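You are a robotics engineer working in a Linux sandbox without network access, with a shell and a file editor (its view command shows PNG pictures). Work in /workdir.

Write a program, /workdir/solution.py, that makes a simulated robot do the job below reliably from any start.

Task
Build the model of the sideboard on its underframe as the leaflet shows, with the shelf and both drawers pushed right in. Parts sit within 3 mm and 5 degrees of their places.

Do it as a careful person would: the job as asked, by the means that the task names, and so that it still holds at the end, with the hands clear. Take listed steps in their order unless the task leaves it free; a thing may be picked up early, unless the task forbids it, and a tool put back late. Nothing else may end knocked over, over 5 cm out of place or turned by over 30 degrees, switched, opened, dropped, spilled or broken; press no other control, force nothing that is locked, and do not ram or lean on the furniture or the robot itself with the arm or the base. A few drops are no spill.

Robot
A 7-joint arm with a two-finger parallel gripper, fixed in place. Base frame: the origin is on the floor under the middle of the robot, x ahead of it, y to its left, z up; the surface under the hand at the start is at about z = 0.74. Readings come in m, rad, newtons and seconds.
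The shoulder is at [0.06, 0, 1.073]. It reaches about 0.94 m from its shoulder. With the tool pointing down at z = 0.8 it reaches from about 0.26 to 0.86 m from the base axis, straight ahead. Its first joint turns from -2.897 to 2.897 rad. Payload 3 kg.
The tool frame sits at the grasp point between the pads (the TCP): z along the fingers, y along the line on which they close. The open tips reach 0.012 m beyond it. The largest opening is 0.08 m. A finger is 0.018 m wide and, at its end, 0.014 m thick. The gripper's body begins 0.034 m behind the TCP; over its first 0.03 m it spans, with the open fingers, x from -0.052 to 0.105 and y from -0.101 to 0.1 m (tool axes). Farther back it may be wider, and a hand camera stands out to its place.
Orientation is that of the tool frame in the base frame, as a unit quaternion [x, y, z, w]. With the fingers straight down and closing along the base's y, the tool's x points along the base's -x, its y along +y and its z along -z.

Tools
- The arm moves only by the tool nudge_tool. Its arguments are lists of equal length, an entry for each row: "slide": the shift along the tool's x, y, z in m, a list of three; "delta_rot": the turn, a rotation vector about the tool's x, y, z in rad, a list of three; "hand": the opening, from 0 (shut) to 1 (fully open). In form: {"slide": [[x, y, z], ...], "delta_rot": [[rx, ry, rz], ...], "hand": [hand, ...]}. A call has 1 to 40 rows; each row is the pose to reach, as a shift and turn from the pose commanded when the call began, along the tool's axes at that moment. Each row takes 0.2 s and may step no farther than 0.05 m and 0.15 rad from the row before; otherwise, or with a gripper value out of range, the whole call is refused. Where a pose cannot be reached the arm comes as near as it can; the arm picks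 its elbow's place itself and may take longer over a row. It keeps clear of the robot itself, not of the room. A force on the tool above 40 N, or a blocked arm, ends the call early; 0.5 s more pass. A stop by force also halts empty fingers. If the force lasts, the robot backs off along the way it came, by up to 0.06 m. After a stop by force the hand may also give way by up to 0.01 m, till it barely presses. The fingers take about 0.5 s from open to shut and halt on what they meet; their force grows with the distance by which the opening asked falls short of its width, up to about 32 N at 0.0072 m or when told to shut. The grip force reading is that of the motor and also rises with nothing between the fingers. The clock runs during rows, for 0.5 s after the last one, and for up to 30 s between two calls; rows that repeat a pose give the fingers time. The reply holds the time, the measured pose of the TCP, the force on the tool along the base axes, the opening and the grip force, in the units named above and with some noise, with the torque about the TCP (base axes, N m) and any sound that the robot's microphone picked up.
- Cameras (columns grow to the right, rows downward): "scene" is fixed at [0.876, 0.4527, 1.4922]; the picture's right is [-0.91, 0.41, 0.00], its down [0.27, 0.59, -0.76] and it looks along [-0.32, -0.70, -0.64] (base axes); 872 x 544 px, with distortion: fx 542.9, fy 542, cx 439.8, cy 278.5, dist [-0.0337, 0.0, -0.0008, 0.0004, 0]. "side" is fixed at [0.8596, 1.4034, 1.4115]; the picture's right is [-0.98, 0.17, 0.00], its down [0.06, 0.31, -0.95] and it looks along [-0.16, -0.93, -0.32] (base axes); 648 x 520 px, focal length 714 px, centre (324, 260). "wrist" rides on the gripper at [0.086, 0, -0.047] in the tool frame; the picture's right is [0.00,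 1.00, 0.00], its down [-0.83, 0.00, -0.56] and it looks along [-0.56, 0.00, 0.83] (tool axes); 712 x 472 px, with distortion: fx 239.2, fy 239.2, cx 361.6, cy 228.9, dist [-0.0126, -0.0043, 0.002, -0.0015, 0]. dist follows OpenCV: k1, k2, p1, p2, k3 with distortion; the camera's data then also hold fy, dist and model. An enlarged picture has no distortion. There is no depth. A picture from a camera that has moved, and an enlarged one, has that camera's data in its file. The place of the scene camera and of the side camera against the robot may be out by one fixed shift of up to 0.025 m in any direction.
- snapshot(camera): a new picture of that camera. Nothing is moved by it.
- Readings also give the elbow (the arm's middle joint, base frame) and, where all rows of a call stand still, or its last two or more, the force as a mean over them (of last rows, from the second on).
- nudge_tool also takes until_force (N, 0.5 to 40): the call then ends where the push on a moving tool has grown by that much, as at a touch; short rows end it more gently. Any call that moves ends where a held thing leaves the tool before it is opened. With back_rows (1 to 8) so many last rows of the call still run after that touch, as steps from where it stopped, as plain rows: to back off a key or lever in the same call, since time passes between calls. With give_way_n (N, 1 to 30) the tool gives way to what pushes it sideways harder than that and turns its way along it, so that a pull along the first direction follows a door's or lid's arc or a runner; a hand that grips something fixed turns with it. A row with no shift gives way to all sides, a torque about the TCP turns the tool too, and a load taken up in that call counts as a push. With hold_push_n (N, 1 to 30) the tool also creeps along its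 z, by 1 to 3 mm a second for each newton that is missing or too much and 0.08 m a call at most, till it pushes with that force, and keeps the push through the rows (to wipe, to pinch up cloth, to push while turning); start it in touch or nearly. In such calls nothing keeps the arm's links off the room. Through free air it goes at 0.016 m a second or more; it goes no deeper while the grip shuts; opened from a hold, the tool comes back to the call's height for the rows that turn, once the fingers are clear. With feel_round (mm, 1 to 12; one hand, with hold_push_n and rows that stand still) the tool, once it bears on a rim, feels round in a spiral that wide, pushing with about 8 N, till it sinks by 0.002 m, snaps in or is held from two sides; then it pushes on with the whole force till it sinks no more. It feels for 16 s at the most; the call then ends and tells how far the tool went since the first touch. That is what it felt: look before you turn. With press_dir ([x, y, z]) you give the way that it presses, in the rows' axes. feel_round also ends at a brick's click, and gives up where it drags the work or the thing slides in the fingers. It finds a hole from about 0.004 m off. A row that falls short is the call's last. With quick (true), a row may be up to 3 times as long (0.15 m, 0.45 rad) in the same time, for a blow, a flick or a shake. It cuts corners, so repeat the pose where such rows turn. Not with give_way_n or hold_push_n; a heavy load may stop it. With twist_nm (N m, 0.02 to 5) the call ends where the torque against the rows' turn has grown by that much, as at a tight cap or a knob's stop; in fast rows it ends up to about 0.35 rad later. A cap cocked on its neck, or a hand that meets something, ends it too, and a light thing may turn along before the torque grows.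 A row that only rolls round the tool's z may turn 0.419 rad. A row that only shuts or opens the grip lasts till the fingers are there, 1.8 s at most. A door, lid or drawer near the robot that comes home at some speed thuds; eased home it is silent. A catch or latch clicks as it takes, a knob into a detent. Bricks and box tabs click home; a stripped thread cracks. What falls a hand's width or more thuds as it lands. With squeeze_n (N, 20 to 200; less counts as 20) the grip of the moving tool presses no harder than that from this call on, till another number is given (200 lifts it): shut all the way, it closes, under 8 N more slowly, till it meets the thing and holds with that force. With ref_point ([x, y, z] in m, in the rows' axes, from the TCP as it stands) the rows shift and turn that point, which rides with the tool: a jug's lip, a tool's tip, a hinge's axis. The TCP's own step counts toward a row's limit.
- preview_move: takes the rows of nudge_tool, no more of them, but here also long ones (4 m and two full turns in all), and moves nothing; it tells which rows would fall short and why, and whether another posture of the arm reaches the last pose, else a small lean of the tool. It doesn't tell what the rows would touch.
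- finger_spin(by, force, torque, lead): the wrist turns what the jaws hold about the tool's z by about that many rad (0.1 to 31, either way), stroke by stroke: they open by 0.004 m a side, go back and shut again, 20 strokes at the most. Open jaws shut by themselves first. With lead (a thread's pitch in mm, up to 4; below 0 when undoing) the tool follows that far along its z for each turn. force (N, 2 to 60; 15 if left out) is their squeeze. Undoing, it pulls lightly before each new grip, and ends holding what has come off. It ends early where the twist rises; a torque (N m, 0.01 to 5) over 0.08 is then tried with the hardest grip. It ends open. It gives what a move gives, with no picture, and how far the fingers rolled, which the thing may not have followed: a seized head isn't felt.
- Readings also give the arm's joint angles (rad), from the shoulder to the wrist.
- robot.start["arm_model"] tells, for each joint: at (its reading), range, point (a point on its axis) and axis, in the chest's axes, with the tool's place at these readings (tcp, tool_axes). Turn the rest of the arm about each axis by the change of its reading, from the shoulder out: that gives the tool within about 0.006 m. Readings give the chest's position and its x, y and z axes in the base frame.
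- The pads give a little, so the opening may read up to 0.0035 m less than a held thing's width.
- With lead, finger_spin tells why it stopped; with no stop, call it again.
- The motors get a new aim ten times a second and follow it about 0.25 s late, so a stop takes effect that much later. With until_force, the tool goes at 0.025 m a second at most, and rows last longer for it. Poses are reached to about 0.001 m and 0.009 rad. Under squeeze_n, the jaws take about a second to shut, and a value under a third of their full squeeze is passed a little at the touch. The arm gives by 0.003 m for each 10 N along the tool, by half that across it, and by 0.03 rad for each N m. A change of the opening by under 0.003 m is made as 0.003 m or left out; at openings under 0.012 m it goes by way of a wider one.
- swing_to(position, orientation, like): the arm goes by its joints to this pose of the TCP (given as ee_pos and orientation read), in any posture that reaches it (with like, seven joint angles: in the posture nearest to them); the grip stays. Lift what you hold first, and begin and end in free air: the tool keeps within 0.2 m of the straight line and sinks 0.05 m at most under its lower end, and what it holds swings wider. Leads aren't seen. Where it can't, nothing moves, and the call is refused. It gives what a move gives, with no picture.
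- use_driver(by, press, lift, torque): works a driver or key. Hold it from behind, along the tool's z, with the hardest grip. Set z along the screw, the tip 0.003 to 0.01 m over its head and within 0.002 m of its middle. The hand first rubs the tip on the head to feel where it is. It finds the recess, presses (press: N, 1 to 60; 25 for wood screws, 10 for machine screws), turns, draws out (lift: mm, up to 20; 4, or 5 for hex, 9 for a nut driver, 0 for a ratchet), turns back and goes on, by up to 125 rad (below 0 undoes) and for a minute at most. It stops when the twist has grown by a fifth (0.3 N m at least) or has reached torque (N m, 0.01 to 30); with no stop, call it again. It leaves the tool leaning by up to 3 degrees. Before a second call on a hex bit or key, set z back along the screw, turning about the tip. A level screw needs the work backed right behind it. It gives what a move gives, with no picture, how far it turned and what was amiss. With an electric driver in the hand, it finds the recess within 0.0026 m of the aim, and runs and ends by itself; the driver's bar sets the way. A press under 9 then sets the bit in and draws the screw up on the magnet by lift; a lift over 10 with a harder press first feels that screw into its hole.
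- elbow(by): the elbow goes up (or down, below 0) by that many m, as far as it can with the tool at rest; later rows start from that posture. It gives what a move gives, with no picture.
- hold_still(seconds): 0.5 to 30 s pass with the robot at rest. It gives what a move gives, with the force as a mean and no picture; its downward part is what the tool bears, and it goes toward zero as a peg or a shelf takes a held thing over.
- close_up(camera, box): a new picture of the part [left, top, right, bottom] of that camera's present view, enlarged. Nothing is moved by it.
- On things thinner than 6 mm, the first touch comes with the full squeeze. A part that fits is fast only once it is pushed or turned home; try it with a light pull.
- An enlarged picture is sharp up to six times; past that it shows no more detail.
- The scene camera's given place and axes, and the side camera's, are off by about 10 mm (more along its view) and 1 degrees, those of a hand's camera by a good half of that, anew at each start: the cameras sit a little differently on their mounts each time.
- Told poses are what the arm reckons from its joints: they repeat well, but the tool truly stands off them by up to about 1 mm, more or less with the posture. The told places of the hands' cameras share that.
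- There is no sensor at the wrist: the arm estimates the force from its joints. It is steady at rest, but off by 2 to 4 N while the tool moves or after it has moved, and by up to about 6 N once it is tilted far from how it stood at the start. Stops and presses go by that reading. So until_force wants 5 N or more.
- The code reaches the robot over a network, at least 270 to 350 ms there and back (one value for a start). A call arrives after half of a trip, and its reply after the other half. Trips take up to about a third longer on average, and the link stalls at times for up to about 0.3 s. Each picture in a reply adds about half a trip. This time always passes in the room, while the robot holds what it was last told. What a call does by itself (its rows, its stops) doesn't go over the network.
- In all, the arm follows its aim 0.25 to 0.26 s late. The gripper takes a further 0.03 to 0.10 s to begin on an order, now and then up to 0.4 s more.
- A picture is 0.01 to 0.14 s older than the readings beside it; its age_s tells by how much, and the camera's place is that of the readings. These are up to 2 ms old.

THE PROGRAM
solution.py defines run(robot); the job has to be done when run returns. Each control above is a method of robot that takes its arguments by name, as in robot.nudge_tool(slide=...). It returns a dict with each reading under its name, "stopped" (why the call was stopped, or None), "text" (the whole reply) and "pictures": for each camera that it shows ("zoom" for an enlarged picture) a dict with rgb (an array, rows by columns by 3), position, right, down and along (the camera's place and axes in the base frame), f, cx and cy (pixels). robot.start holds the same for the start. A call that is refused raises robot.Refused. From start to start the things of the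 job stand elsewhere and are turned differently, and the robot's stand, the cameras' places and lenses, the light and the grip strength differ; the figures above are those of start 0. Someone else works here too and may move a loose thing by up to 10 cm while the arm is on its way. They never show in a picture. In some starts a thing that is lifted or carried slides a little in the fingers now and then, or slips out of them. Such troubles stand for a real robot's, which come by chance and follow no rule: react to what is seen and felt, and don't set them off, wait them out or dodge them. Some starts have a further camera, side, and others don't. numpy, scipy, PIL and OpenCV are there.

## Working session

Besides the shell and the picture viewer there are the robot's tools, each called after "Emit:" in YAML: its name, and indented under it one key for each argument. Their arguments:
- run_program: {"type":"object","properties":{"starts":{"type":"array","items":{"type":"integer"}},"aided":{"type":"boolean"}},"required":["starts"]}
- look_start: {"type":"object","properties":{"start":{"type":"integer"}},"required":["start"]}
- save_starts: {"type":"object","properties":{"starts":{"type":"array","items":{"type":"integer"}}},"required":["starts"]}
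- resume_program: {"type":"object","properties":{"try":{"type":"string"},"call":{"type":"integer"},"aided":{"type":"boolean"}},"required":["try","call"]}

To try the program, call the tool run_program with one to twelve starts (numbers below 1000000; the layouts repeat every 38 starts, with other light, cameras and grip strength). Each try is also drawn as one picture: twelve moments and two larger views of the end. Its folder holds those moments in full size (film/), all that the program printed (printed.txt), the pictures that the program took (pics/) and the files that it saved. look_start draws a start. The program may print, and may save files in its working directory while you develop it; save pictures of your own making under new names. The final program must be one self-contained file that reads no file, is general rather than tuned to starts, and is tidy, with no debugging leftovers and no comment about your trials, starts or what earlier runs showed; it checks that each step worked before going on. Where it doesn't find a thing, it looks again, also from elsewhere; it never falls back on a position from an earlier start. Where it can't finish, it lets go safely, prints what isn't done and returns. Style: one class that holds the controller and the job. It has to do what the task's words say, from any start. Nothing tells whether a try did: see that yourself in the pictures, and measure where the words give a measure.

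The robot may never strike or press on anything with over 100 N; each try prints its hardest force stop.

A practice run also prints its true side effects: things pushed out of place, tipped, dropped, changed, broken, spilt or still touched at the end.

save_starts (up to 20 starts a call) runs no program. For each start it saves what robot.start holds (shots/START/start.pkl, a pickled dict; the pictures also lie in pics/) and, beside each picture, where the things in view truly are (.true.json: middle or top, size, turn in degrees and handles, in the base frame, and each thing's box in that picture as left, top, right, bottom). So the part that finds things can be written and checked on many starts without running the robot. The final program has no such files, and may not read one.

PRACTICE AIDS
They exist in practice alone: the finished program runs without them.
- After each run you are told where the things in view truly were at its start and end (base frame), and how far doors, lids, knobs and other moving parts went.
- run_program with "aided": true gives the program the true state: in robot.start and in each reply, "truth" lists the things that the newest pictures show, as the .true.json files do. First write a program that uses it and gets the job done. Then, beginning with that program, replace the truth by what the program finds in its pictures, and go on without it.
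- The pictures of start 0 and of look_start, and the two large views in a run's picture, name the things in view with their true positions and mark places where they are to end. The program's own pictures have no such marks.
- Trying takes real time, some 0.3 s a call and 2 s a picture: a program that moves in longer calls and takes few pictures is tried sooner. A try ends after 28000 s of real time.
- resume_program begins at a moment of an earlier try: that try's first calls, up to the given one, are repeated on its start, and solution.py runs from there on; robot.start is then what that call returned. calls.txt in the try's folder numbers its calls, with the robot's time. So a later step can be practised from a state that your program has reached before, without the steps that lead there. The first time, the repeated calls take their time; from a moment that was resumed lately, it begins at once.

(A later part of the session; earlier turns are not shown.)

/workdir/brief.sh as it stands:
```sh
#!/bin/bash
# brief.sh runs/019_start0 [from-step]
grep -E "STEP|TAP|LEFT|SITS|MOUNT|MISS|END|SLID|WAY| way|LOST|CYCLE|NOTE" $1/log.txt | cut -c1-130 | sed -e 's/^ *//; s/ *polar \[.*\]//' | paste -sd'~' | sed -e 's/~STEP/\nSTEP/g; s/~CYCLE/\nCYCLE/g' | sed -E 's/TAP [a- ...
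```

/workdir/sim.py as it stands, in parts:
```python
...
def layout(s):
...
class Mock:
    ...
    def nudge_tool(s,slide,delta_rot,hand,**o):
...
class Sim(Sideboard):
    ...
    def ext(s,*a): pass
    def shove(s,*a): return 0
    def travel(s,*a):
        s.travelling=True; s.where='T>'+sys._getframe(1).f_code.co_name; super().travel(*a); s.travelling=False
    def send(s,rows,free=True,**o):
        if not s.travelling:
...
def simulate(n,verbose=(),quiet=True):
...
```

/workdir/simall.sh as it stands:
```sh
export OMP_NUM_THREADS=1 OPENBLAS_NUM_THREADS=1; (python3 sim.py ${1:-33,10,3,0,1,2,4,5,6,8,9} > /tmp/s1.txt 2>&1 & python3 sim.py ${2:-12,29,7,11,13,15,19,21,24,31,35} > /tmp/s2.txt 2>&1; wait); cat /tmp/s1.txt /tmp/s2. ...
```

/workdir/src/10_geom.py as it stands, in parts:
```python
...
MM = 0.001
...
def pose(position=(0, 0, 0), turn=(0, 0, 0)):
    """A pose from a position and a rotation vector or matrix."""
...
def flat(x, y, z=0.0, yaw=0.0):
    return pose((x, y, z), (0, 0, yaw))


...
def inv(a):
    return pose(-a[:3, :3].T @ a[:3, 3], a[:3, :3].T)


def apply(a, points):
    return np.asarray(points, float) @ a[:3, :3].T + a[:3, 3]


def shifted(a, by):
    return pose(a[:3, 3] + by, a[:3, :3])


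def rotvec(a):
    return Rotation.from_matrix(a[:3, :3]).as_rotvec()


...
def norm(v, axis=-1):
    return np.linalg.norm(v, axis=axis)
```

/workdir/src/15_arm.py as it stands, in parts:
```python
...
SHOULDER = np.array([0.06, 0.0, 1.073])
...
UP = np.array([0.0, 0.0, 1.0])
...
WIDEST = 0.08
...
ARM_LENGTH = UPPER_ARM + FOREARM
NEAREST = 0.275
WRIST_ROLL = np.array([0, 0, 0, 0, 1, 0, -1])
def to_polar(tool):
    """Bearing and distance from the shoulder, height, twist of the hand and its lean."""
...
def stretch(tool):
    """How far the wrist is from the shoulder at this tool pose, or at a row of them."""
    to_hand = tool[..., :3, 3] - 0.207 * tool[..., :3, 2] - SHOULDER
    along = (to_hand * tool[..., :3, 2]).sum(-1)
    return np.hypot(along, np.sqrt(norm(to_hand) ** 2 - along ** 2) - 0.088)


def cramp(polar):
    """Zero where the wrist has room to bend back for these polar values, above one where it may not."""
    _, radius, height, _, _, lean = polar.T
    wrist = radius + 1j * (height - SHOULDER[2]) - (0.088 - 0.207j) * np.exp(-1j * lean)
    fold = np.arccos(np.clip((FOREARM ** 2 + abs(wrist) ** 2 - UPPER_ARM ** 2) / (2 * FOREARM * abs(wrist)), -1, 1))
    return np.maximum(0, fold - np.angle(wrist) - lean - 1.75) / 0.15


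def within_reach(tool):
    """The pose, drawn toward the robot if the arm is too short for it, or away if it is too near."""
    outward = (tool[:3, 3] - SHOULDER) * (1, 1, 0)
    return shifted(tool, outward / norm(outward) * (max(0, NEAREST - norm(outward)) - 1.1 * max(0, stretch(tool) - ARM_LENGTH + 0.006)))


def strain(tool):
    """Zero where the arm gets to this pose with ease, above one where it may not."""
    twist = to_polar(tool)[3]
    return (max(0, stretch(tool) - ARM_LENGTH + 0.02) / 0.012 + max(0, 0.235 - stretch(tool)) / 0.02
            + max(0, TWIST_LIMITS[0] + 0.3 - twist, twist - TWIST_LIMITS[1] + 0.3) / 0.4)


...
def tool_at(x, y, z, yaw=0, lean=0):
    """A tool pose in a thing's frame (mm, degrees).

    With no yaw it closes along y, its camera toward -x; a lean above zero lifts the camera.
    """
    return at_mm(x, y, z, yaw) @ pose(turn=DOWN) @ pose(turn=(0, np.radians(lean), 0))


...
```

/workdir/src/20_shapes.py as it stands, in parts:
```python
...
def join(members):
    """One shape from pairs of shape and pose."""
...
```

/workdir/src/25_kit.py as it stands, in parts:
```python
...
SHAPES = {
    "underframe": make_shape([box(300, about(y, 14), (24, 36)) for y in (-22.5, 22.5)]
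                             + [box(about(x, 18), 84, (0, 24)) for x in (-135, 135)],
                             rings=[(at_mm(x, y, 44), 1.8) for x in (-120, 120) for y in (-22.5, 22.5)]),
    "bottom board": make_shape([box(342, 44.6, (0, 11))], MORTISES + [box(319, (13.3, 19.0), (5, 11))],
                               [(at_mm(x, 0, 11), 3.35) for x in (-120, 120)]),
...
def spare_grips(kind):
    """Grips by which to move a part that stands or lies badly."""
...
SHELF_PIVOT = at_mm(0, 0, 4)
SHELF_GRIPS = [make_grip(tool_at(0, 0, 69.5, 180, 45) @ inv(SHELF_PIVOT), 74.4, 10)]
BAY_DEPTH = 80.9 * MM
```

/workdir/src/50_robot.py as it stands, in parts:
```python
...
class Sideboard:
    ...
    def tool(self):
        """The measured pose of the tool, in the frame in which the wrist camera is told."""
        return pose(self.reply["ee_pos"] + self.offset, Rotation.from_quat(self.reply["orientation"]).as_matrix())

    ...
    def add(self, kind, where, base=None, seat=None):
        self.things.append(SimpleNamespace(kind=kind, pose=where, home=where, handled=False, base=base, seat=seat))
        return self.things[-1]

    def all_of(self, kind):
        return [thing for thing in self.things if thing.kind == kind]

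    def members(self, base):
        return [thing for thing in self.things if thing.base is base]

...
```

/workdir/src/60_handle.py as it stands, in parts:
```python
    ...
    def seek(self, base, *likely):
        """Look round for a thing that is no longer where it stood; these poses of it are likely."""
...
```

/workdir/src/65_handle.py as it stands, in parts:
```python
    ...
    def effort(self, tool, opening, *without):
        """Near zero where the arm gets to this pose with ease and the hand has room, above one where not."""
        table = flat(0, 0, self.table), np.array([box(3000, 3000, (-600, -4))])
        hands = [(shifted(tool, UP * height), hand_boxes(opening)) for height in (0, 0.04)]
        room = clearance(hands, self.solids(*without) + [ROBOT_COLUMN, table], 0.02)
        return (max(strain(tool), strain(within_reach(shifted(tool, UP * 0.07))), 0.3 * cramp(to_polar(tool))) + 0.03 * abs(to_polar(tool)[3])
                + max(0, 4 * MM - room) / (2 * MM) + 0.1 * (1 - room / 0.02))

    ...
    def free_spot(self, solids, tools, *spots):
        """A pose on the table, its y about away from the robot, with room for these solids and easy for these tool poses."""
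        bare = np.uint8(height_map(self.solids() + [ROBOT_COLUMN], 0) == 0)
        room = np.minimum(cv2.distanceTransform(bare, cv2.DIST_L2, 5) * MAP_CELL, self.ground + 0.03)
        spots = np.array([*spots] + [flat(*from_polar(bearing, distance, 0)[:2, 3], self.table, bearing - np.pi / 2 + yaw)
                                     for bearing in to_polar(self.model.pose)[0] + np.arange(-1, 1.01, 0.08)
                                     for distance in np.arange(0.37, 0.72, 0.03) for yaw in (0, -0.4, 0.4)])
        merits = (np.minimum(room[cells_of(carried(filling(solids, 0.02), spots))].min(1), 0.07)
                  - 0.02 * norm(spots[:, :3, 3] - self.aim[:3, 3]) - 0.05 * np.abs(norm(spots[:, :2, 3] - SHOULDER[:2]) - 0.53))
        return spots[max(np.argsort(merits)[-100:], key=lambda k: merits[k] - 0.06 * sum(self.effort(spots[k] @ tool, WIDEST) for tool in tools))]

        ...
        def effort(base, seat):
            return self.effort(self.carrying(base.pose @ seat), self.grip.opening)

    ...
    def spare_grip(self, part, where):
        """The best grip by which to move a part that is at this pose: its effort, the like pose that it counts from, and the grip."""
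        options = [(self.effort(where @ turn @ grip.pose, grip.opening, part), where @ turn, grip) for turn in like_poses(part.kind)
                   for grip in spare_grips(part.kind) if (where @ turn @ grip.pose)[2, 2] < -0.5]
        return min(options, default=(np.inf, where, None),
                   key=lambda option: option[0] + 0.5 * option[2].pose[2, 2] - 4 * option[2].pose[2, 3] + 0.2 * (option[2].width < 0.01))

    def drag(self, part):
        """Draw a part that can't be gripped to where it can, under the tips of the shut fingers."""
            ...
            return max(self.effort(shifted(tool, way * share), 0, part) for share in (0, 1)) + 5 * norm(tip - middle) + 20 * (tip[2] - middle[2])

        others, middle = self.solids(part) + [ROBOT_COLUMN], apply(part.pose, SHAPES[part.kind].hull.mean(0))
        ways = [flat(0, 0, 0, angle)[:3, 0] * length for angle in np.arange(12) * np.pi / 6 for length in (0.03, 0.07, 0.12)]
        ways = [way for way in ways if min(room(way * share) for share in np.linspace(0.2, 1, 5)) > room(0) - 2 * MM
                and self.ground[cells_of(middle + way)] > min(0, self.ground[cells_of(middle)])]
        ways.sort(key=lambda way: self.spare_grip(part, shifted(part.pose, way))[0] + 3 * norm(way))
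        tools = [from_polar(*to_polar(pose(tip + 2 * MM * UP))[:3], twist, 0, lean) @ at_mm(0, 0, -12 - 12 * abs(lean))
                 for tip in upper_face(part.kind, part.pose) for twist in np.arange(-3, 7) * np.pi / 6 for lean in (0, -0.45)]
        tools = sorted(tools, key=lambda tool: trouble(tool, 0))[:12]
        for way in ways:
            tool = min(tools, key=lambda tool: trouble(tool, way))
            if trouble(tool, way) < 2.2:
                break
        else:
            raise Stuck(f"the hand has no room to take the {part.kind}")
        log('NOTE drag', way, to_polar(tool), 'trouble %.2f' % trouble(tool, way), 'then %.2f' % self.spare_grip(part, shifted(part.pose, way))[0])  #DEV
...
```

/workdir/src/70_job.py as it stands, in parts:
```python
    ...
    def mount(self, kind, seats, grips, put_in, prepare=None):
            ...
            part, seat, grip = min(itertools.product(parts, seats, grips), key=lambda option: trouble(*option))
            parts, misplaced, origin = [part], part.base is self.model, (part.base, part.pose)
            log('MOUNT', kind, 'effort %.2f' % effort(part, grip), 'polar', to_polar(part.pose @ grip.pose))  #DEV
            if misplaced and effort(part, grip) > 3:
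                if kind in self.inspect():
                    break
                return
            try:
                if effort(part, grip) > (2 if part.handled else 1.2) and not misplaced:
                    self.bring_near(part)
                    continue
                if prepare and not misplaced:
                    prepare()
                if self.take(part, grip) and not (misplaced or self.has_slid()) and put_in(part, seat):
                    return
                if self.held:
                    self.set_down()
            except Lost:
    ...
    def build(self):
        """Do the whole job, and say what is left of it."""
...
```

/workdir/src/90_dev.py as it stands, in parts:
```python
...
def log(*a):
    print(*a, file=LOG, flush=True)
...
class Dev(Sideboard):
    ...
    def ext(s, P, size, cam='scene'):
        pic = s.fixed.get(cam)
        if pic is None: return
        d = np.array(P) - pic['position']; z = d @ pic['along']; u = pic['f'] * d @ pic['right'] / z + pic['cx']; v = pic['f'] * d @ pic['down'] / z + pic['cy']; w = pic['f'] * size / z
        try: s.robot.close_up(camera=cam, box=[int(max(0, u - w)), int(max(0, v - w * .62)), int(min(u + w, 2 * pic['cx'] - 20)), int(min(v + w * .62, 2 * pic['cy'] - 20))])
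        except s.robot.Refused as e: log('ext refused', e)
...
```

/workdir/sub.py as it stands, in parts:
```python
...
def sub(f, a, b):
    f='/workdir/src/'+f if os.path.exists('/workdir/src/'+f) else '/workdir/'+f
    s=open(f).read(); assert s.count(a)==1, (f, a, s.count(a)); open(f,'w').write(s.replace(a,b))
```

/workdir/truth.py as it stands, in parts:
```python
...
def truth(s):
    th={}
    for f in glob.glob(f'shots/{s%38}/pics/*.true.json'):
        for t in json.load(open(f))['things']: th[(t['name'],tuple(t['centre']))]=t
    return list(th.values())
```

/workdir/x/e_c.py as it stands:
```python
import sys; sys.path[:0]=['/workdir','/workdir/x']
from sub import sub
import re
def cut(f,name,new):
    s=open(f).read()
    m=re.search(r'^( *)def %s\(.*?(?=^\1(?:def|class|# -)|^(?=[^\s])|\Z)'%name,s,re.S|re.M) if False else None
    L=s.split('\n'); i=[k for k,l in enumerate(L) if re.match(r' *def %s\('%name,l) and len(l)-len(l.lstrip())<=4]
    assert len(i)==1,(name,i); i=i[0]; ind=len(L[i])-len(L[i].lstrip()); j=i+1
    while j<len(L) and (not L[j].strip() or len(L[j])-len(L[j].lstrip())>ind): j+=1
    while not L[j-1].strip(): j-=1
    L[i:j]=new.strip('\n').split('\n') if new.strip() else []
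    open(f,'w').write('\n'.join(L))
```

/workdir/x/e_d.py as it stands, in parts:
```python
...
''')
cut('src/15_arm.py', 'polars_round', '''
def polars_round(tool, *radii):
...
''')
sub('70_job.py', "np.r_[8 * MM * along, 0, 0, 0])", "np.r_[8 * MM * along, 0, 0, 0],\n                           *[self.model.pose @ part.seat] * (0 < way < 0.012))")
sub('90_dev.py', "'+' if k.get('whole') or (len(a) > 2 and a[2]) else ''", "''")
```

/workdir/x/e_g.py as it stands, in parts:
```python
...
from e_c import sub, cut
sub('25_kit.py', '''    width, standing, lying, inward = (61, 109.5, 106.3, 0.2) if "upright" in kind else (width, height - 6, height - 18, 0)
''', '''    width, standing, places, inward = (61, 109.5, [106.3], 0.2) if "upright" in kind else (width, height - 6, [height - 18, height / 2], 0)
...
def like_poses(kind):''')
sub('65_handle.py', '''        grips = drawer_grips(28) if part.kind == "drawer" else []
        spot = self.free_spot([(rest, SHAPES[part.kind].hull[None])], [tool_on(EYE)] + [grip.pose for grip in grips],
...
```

```bash
cd /workdir; cat > x/e_h.py <<'EOF'
import sys; sys.path[:0]=['/workdir','/workdir/x']
from e_c import sub, cut
sub('15_arm.py', "NEAREST = 0.275", "NEAREST = 0.3")
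sub('15_arm.py', "    return (max(0, stretch(tool) - ARM_LENGTH + 0.02) / 0.012 + max(0, 0.235 - stretch(tool)) / 0.02\n", "    return (max(0, stretch(tool) - ARM_LENGTH + 0.02) / 0.012\n")
sub('65_handle.py', "return (max(strain(tool), strain(within_reach(shifted(tool, UP * 0.07))), 0.3 * cramp(to_polar(tool))) + 0.03 * abs(to_polar(tool)[3])\n                + max(0, 4 * MM - room)",
 "return (max(strain(tool), strain(shifted(tool, UP * 0.07)), 0.3 * cramp(to_polar(tool)), (0.235 - stretch(tool)) / 0.02)\n                + 0.03 * abs(to_polar(tool)[3]) + max(0, 4 * MM - room)")
sub('65_handle.py', "for lean in (0, -0.45)]", "for lean in (0, -0.45, 0.45)]")
EOF
python3 x/e_h.py; python3 - <<'EOF'
s=open('/workdir/sim.py').read()
s=s.replace("    def shove(s,*a): return 0\n","    def shove(s,*a): return 0\n    def seek(s,*a): pass\n    def drag(s,part): s.near.append('DRAG'); return super().drag(part)\n")
open('/workdir/sim.py','w').write(s)
EOF
bash simall.sh 33,14,23,0,1,2,4,5,6,8,9 29,12,11,13,15,19,21,24,31,35 | cut -c1-330
```

```text
33 done 14 rows 2029 swivels 27 t 42 [wide panel, top board, top board, top board, top board, top board, top board, top board, top board, top board, top board, top board, top board, top board, top board] Stopped: a top board could not be put in. Not done: front top board, s 14:bar@T>take=.161 14:bar@take=.166 14:bar@T>set_down=.
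14 rows 2290 swivels 13 t 35 [wide panel, drawer, drawer]  17:room@T>take=.007
23 rows 2412 swivels 21 t 45 [narrow panel, wide panel, drawer, drawer]  
0 rows 2404 swivels 37 t 53 [upright, upright, drawer, drawer]  13:bar@T>take=.167 15:bar@T>sight=.154 17:bar@T>sight=.156 17:bar@slide_in=.160
1 rows 2191 swivels 45 t 52 [drawer, drawer]  15:room@T>level_shelf=.008 15:room@T>sight=.008 15:bar@T>sight=.163
2 rows 2307 swivels 8 t 33 [upright, wide panel]  
4 rows 2469 swivels 8 t 33 [upright, upright, wide panel, drawer, drawer]  16:lim q6@T>push_home=.033 16:lim q6@push_home=.049
5 rows 2146 swivels 18 t 36 [drawer, drawer]  
6 rows 2544 swivels 10 t 40 [narrow panel, narrow panel, wide panel, drawer, drawer]  
8 rows 2141 swivels 22 t 38 [drawer, drawer]  
9 rows 2122 swivels 18 t 36 [upright]  16:room@T>take=.007
29 rows 2134 swivels 27 t 40 [drawer, drawer]  15:bar@T>view_model=.169 16:bar@T>sight=.145 16:bar@slide_in=.149 16:bar@gets_to=.166 16:bar@T>push_home=.154 16:bar@T>view_model=.169 17:room@T>take=.006 17:bar@T>sight=.150 17:bar@slide_in=.154 17:bar@gets_to=.169 17:bar@T>push_home=.160 17:bar@push_home=.168 17:bar@T>view_model=.
12 rows 2000 swivels 19 t 29 []  
11 rows 2289 swivels 23 t 36 [upright, upright, drawer, drawer]  14:bar@T>take=.158 14:bar@take=.163 14:bar@T>sight=.164
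13 rows 2195 swivels 4 t 26 [narrow panel, wide panel]  
15 rows 2326 swivels 14 t 35 [upright, drawer, drawer]  
19 rows 2565 swivels 23 t 55 [narrow panel, narrow panel, wide panel, drawer, drawer]  10:lim q7@take=.040 16:HAND@take=-.001 16:lim q6@T>push_home=.041 17:HAND@take=.001
21 rows 2379 swivels 27 t 44 [upright, upright, upright, drawer, drawer]  
24 rows 2461 swivels 12 t 31 [upright, upright, upright, wide panel, drawer]  
31 rows 2505 swivels 10 t 34 [upright, upright, wide panel, drawer, drawer]  
35 done 15 rows 1890 swivels 6 t 27 [upright, upright, upright, wide panel, shelf, DRAG] Stopped: the hand has no room to take the shelf. Not done: shelf, lowe 
```

```bash
cd /workdir; cat > /tmp/t.py <<'EOF'
exec(open('sim.py').read().split("if __name__")[0])
simulate(int(sys.argv[1]),quiet=False)
EOF
(python3 /tmp/t.py 33 | grep -A14 "STEP 14" | grep -v "plan cost\|swivel" | cut -c1-200) & (python3 /tmp/t.py 35 | grep -A10 "STEP 15" | cut -c1-200); wait;  python3 /tmp/t.py 33 | grep  "MOUNT top\|near" | cut -c1-200
```

```text
STEP 15 shelf
MOUNT shelf effort 1.40 polar [-0.29  0.89  0.82  2.57 -0.42 -0.66]
NOTE near effort 2.50 [0.00 0.00 74.50 | 2996.2 -0.0 944.7] [-0.29  0.89  0.82  2.57 -0.33 -0.52]
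Stopped: the hand has no room to take the shelf. Not done: shelf, lower drawer, upper drawer.
     plan cost 0.1 0 0
35 done 15 rows 1890 swivels 6 t 27 ['upright', 'upright', 'upright', 'wide panel', 'shelf', 'DRAG']  
STEP 14 front top board
MOUNT top board effort 2.73 polar [0.31 0.23 0.76 1.3  0.   0.  ]
NOTE near effort 0.65 [-105.00 0.00 14.00 | 3141.6 -0.0 0.0] [0.68 0.28 0.75 0.93 0.   0.  ]
MOUNT top board effort 2.16 polar [ 0.23  0.46  0.76 -1.17  0.   -0.  ]
NOTE near effort 0.09 [-105.00 0.00 18.50 | 0.0 3141.6 0.0] [ 0.46  0.43  0.76 -1.4   0.   -0.  ]
NOTE near effort 1.17 [0.00 0.00 88.00 | 3114.7 -0.0 410.1] [-0.75  0.83  0.84  3.76  0.15 -0.22]
MOUNT top board effort 0.09 polar [-1.    0.41  0.75 -0.48 -0.    0.  ]
MOUNT top board effort 2.73 polar [0.31 0.23 0.76 1.3  0.   0.  ]
NOTE near effort 0.65 [-105.00 0.00 14.00 | 3141.6 -0.0 0.0] [0.68 0.28 0.75 0.93 0.   0.  ]
MOUNT top board effort 2.16 polar [ 0.23  0.46  0.76 -1.17  0.   -0.  ]
NOTE near effort 0.09 [-105.00 0.00 18.50 | 0.0 3141.6 0.0] [ 0.46  0.43  0.76 -1.4   0.   -0.  ]
MOUNT top board effort 2.16 polar [ 0.23  0.46  0.76 -1.17  0.   -0.  ]
NOTE near effort 0.09 [-105.00 0.00 18.50 | 0.0 3141.6 0.0] [ 0.46  0.43  0.76 -1.4   0.   -0.  ]
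MOUNT top board effort 2.16 polar [ 0.23  0.46  0.76 -1.17  0.   -0.  ]
NOTE near effort 0.09 [-105.00 0.00 18.50 | 0.0 3141.6 0.0] [ 0.46  0.43  0.76 -1.4   0.   -0.  ]
MOUNT top board effort 2.16 polar [ 0.23  0.46  0.76 -1.17  0.   -0.  ]
NOTE near effort 0.09 [-105.00 0.00 18.50 | 0.0 3141.6 0.0] [ 0.46  0.43  0.76 -1.4   0.   -0.  ]
MOUNT top board effort 2.16 polar [ 0.23  0.46  0.76 -1.17  0.   -0.  ]
NOTE near effort 0.09 [-105.00 0.00 18.50 | 0.0 3141.6 0.0] [ 0.46  0.43  0.76 -1.4   0.   -0.  ]
MOUNT top board effort 2.16 polar [ 0.23  0.46  0.76 -1.17  0.   -0.  ]
NOTE near effort 0.09 [-105.00 0.00 18.50 | 0.0 3141.6 0.0] [ 0.46  0.43  0.76 -1.4   0.   -0.  ]
MOUNT top board effort 2.16 polar [ 0.23  0.46  0.76 -1.17  0.   -0.  ]
NOTE near effort 0.09 [-105.00 0.00 18.50 | 0.0 3141.6 0.0] [ 0.46  0.43  0.76 -1.4   0.   -0.  ]
MOUNT top board effort 2.16 polar [ 0.23  0.46  0.76 -1.17  0.   -0.  ]
NOTE near effort 0.09 [-105.00 0.00 18.50 | 0.0 3141.6 0.0] [ 0.46  0.43  0.76 -1.4   0.   -0.  ]
MOUNT top board effort 2.16 polar [ 0.23  0.46  0.76 -1.17  0.   -0.  ]
NOTE near effort 0.09 [-105.00 0.00 18.50 | 0.0 3141.6 0.0] [ 0.46  0.43  0.76 -1.4   0.   -0.  ]
MOUNT top board effort 2.16 polar [ 0.23  0.46  0.76 -1.17  0.   -0.  ]
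NOTE near effort 0.09 [-105.00 0.00 18.50 | 0.0 3141.6 0.0] [ 0.46  0.43  0.76 -1.4   0.   -0.  ]
MOUNT top board effort 2.16 polar [ 0.23  0.46  0.76 -1.17  0.   -0.  ]
NOTE near effort 0.09 [-105.00 0.00 18.50 | 0.0 3141.6 0.0] [ 0.46  0.43  0.76 -1.4   0.   -0.  ]
MOUNT top board effort 2.16 polar [ 0.23  0.46  0.76 -1.17  0.   -0.  ]
NOTE near effort 0.09 [-105.00 0.00 18.50 | 0.0 3141.6 0.0] [ 0.46  0.43  0.76 -1.4   0.   -0.  ]
MOUNT top board effort 2.16 polar [ 0.23  0.46  0.76 -1.17  0.   -0.  ]
NOTE near effort 0.09 [-105.00 0.00 18.50 | 0.0 3141.6 0.0] [ 0.46  0.43  0.76 -1.4   0.   -0.  ]
```

```bash
cd /workdir; grep -l "" runs/0[2-9]*_start35/log.txt; cat > /tmp/t.py <<'EOF'
exec(open('sim.py').read().split("if __name__")[0])
j=layout(35)
sh=j.all_of('shelf')[0]
for t in j.members(sh.base):
    if t is not sh: t.pose=flat(5,5,0)
print(to_polar(sh.base.pose), to_polar(sh.pose), sh.seat[0,3])
for g in SHELF_GRIPS+spare_grips('shelf'):
    T=sh.pose@g.pose
    if T[2,2]<-.5: print(to_polar(T),'%.3f %.3f'%(stretch(T),stretch(shifted(T,UP*.07))),'%.2f'%j.effort(T,g.opening,sh))
EOF
python3 /tmp/t.py; for r in runs/0[2-9]*_start35; do ./brief.sh $r 15 300; done
```

```text
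[-0.23  0.82  0.74 -0.66  1.88  2.52] [-0.29  0.89  0.75 -0.6   1.73  2.62] 0.08750000000000001
[-0.29  0.89  0.82  2.57 -0.42 -0.66] 0.715 0.704 1.40
[-0.29  0.89  0.82 -0.57  0.14  0.22] 0.855 0.855 12.99
[-0.29  0.89  0.82 -0.57  0.19  0.29] 0.871 0.872 14.37
[-0.29  0.89  0.82 -0.57  0.23  0.37] 0.888 0.888 15.76
[-0.29  0.89  0.82 -0.57  0.28  0.44] 0.905 0.905 17.13
[-0.29  0.89  0.82 -0.57  0.33  0.51] 0.921 0.921 18.51
[-0.28  0.88  0.81 -0.58 -0.43 -0.66] 0.710 0.698 5.00
[-0.28  0.88  0.79 -0.58 -0.43 -0.66] 0.715 0.701 16.45
[-0.29  0.89  0.82  2.57 -0.14 -0.22] 0.767 0.764 5.70
[-0.29  0.89  0.82  2.57 -0.19 -0.3 ] 0.755 0.751 4.74
[-0.29  0.89  0.82  2.57 -0.24 -0.37] 0.745 0.740 3.89
[-0.29  0.89  0.82  2.57 -0.28 -0.44] 0.736 0.729 3.14
[-0.29  0.89  0.82  2.57 -0.33 -0.52] 0.728 0.720 2.50
[-0.3   0.91  0.81  2.58  0.42  0.66] 0.966 0.964 22.29
[-0.3   0.91  0.79  2.58  0.42  0.66] 0.968 0.964 22.80grep: runs/0[2-9]*_start35/log.txt: No such file or directory
grep: runs/0[2-9]*_start35/log.txt: No such file or directory
```

```bash
cd /workdir; cat > x/e_i.py <<'EOF'
import sys; sys.path[:0]=['/workdir','/workdir/x']
from e_c import sub, cut
sub('25_kit.py', "tool_at(0, 0, 69.5, 180, 45)", "tool_at(0, 0, 69.5, 180, 52)")
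sub('70_job.py', '''                if effort(part, grip) > (2 if part.handled else 1.2) and not misplaced:
''', '''                if not misplaced and effort(part, grip) > (2 if part.handled else np.clip(self.spare_grip(part, part.pose)[0], 1.2, 2)):
''')
sub('65_handle.py', "np.arange(0.37, 0.72, 0.03)", "np.arange(0.34, 0.72, 0.03)")
sub('65_handle.py', "return spots[max(np.argsort(merits)[-100:], key=lambda k: merits[k] - 0.06 * sum(self.effort(spots[k] @ tool, WIDEST) for tool in tools))]",
'''best, most = None, -np.inf
        for k in np.argsort(-merits):
            if merits[k] > most + 0.008:
                merit = merits[k] - 0.06 * sum(self.effort(spots[k] @ tool, WIDEST) for tool in tools)
                best, most = (spots[k], merit) if merit > most else (best, most)
        return best''')
EOF
python3 x/e_i.py; bash simall.sh 33,3,1 35,10,4 | cut -c1-330; python3 x/plan.py 33,14,23
```

```text
33 rows 2278 swivels 56 t 64 [wide panel, top board, drawer]  14:bar@T>take=.161 14:bar@take=.166 15:bar@T>sight=.169 16:lim q4@T>sight=.000 17:room@T>set_down=-.010
3 rows 2156 swivels 40 t 49 [drawer, drawer]  15:room@T>level_shelf=.004 16:reach@T>view_model=-.011
1 rows 2192 swivels 44 t 52 [drawer, drawer]  15:room@T>level_shelf=.008 15:room@T>sight=.008 15:bar@T>sight=.166
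35 rows 2554 swivels 12 t 37 [upright, upright, upright, wide panel, drawer, drawer]  16:room@T>take=.007 16:lim q6@T>push_home=.024 16:lim q6@push_home=.038
10 rows 2161 swivels 31 t 53 [drawer, drawer]  13:bar@T>take=.162 13:bar@take=.168 15:reach@T>view_model=-.008 16:bar@T>sight=.139 16:lim q4@T>sight=.005 16:reach@T>view_model=-.038
4 rows 2474 swivels 8 t 34 [upright, upright, wide panel, drawer, drawer]  16:lim q6@T>push_home=.031 16:lim q6@push_home=.048
33 done 18 rows 2278 swivels 56 t 70 ['wide panel', 'top board', 'drawer']  14:bar@T>take=0.161 14:bar@take=0.166 15:bar@T>sight=0.169 16:lim q4@T>sight=0.000 17:room@T>set_down=-0.010
14 done 18 rows 2292 swivels 14 t 37 ['wide panel', 'drawer', 'drawer']  17:room@T>take=0.007
23 done 18 rows 2412 swivels 25 t 52 ['narrow panel', 'wide panel', 'drawer', 'drawer']  
```

View /tmp/m.png

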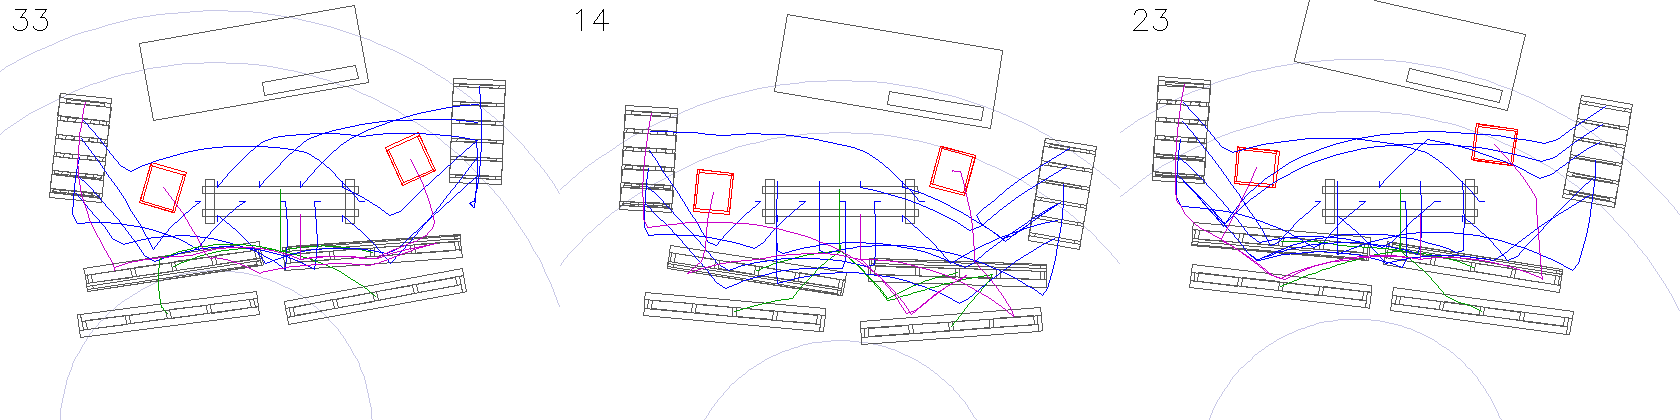

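```bash
cd /workdir; cat > /tmp/t.py <<'EOF'
import glob,re
for f in sorted(glob.glob('runs/0[2-9]*_start*/log.txt')):
    r=f.split('/')[1]
    if int(r[:3])<26: continue
    L=open(f).read().split('\n'); step=''; out=[]; n=0; rows=0
    for i,l in enumerate(L):
        if l.startswith('STEP'): step=l.split()[1]
        if l.startswith('MOUNT'): rows=None
        m=re.search(r'send n(\d+) .* w([\d.]+)',l)
        if m:
            if rows is None and "until_force': 9" in l: rows=0; n=0
            elif rows is not None: rows+=int(m.group(1)); n+=1
        if l.startswith('LOST'):
            k=re.search(r'row (\d+)',l); out.append('%s@c%d/r%s+%s'%(step,n,rows,k and k.group(1)))
        m=re.search(r'hold sup .* d\(tool\) \[(\S+) (\S+) (\S+) \| (\S+) (\S+)',l)
        if m and (abs(float(m.group(1)))>3 or abs(float(m.group(3)))>3) and step not in('15',): out.append('(slid %s %.0f %.0f)'%(step,float(m.group(1)),float(m.group(3))))
    if out: print(r,' '.join(out),'| last step',step)
EOF
python3 /tmp/t.py
```

```text
026_start1 (slid 8 0 17) | last step 15
026_start11 3@c2/r7+18 | last step 3
026_start4 1@c2/r7+11 | last step 1
026_start6 0@c1/r1+5 | last step 0
026_start8 1@c2/r7+5 | last step 1
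028_start1 1@c2/r7+8 | last step 1
028_start16 0@c1/r1+6 | last step 1
029_start1 1@c2/r7+23 15@c9/r70+1 | last step 17
030_start10 (slid 16 -2 5) | last step 17
030_start14 4@c2/r7+11 | last step 4
030_start22 (slid 11 3 21) (slid 11 -7 5) 16@c1/r1+5 17@c2/r7+8 | last step 17
030_start23 (slid 5 1 22) 7@c2/r7+7 | last step 7
030_start29 11@c2/r7+18 | last step 11
030_start33 1@c2/r7+23 (slid 3 -1 17) | last step 13
```

```bash
cd /workdir; cat truth.py | head -30; python3 -c "
import json;d=json.load(open('shots/0/pics/000_scene.true.json'));print(json.dumps(d)[:1500])"; cat build.py; ls x
```

```text
import json,glob,numpy as np
def truth(s):
    th={}
    for f in glob.glob(f'shots/{s%38}/pics/*.true.json'):
        for t in json.load(open(f))['things']: th[(t['name'],tuple(t['centre']))]=t
    return list(th.values())
{"time_s": 0.0, "things": [{"name": "model underframe", "centre": [0.464, -0.271, 0.762], "size": [0.3, 0.084, 0.044], "yaw": 49.0, "tilt": 0, "foot_top_z": [0.74, 0.784], "box": [438, 238, 512, 349]}, {"name": "bottom board", "centre": [0.548, -0.023, 0.746], "size": [0.342, 0.045, 0.011], "yaw": -136.0, "tilt": 0, "foot_top_z": [0.74, 0.751], "box": [453, 324, 539, 490]}, {"name": "top board", "centre": [0.483, 0.018, 0.746], "size": [0.348, 0.045, 0.011], "yaw": -137.0, "tilt": 0, "foot_top_z": [0.74, 0.751], "box": [503, 327, 581, 498]}, {"name": "bottom board", "centre": [0.23, -0.359, 0.746], "size": [0.342, 0.045, 0.011], "yaw": 48.0, "tilt": 0, "foot_top_z": [0.74, 0.751], "box": [527, 200, 570, 293]}, {"name": "top board", "centre": [0.189, -0.275, 0.746], "size": [0.348, 0.045, 0.011], "yaw": -132.0, "tilt": 0, "foot_top_z": [0.74, 0.751], "box": [566, 213, 605, 314]}, {"name": "upright", "centre": [0.835, -0.076, 0.801], "size": [0.007, 0.09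, 0.107], "yaw": 156.0, "tilt": 0, "foot_top_z": [0.748, 0.855], "box": [312, 368, 333, 450]}, {"name": "upright", "centre": [0.867, -0.09, 0.801], "size": [0.007, 0.09, 0.107], "yaw": 156.0, "tilt": 0, "foot_top_z": [0.748, 0.855], "box": [287, 368, 311, 450]}, {"name": "grooved upright", "centre": [0.771, -0.048, 0.801], "size": [0.007, 0.09, 0.107], "yaw": 156.0, "tilt": 0, "foot_top_z": [0.748, 0.855], "box": [362, 368, 375, 450]}, {"name": "grooved upright", "centre": [0.803, -0.062, 0.801], "size": [0.007, 0.09, 0.107], "y
import sys,glob,os
src=''.join(open(f).read() for f in sorted(glob.glob('/workdir/src/[0-8]*.py')))
if sys.argv[1]=='final':
    src=''.join(l for l in src.splitlines(True) if '#DEV' not in l).rstrip()+'\n'
else:
    src+='\n'+open('/workdir/src/90_dev.py').read()+'\n'+open(sys.argv[1]).read()
compile(src,'solution.py','exec'); open('/workdir/solution.py','w').write(src)
a1.py
d16.py
e1.py
e2.py
e3.py
e4.py
e5.py
e_a.py
e_b.py
e_c.py
e_d.py
e_g.py
e_h.py
e_i.py
eff.py
full.py
m1.py
m2.py
m3.py
m4.py
ov.py
p1.py
p2.py
p3.py
p4.py
plan.py
t_hold.py
why.py
```

```bash
cd /workdir; cat > x/drops.py <<'EOF'
def true_of(s, kind, near):
    T=[t for t in (s.truth.get('things',[]) if isinstance(s.truth,dict) else s.truth) if kind.split()[-1] in t['name'] or 'panel' in kind and 'back' in t['name']]
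    if not T: return None
    t=min(T,key=lambda t:norm(np.subtract(t['centre'],near)))
    return '%s miss %.1f tilt %s z %s'%(t['name'],norm(np.subtract(t['centre'],near))*1e3,t.get('tilt'),t.get('foot_top_z'))
class Drop(Dev):
    fuse=None
    def take(s, part, grip):
        if s.done not in s.tried:
            s.tried.add(s.done)
            if s.rng.random()<P_DROP[s.done]: s.fuse=int(s.rng.integers(4,33))
        return super().take(part, grip)
    def enter(s,*a):
        s.fuse=None; return super().enter(*a)
    def let_go(s,*a,**k):
        s.fuse=None; return super().let_go(*a,**k)
    def send(s, rows, free=True, **o):
        if s.held and s.fuse is not None and free and not o and s.opening==0:
            if len(rows)>s.fuse:
                k=s.fuse; s.fuse=None; a=max(0,k-4)
                if a: super().send(rows[:a])
                steps=[inv(s.aim)@r for r in (rows+rows[-1:]*2)[a:k+2]]
                s.reply=s.robot.nudge_tool(slide=[x[:3,3].tolist() for x in steps],delta_rot=[rotvec(x).tolist() for x in steps],hand=[0]*(len(steps)-2)+[s.grip.opening/WIDEST]*2)
                s.held.pose=s.tool()@s.hold
                log('LOST forced', s.held.kind, 'at', (apply(inv(s.model.pose)@s.held.pose,SHAPES[s.held.kind].hull.mean(0))*1e3).round())
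                s.held,s.aim,s.aim_doubt=None,s.tool(),1.0
                raise Lost
            s.fuse-=len(rows)
        return super().send(rows, free, **o)
    def seek(s, base, *likely):
        try: super().seek(base, *likely)
        finally:
            c=apply(base.pose,SHAPES[base.kind].hull.mean(0))
            s.truth=s.robot.snapshot(camera='wrist').get('truth',[])
            log('NOTE true', true_of(s,base.kind,c), 'at', (apply(inv(s.model.pose),c)*1e3).round(), 'r %.2f'%norm((c-SHOULDER)[:2]), 'pic', s.robot.n+1); s.ext(c,0.2)
    def mount(s,kind,*a,**k):
        try: super().mount(kind,*a,**k)
        except Stuck as e:
            log('NOTE STUCK',e); print('STUCK',s.done,e); s.ext(s.model.pose[:3,3]+[0,0,0.08],0.35)
            s.fails+=1
            if s.done in (0,1) or s.held or s.fails>2: raise
P_DROP=[.3,.3]+[.6]*11+[.6]*5
def main(s):
    s.__class__=Drop; s.tried=set(); s.fails=0; s.rng=np.random.default_rng(int(abs(sum(s.robot.start['pictures']['scene']['position']))*1e6)%100000)
    s.build()
    s.ext(s.model.pose[:3,3]+[0,0,0.08],0.22)
EOF
python3 build.py x/drops.py; cp -r src old/src_031
```

```text
(no output)
```

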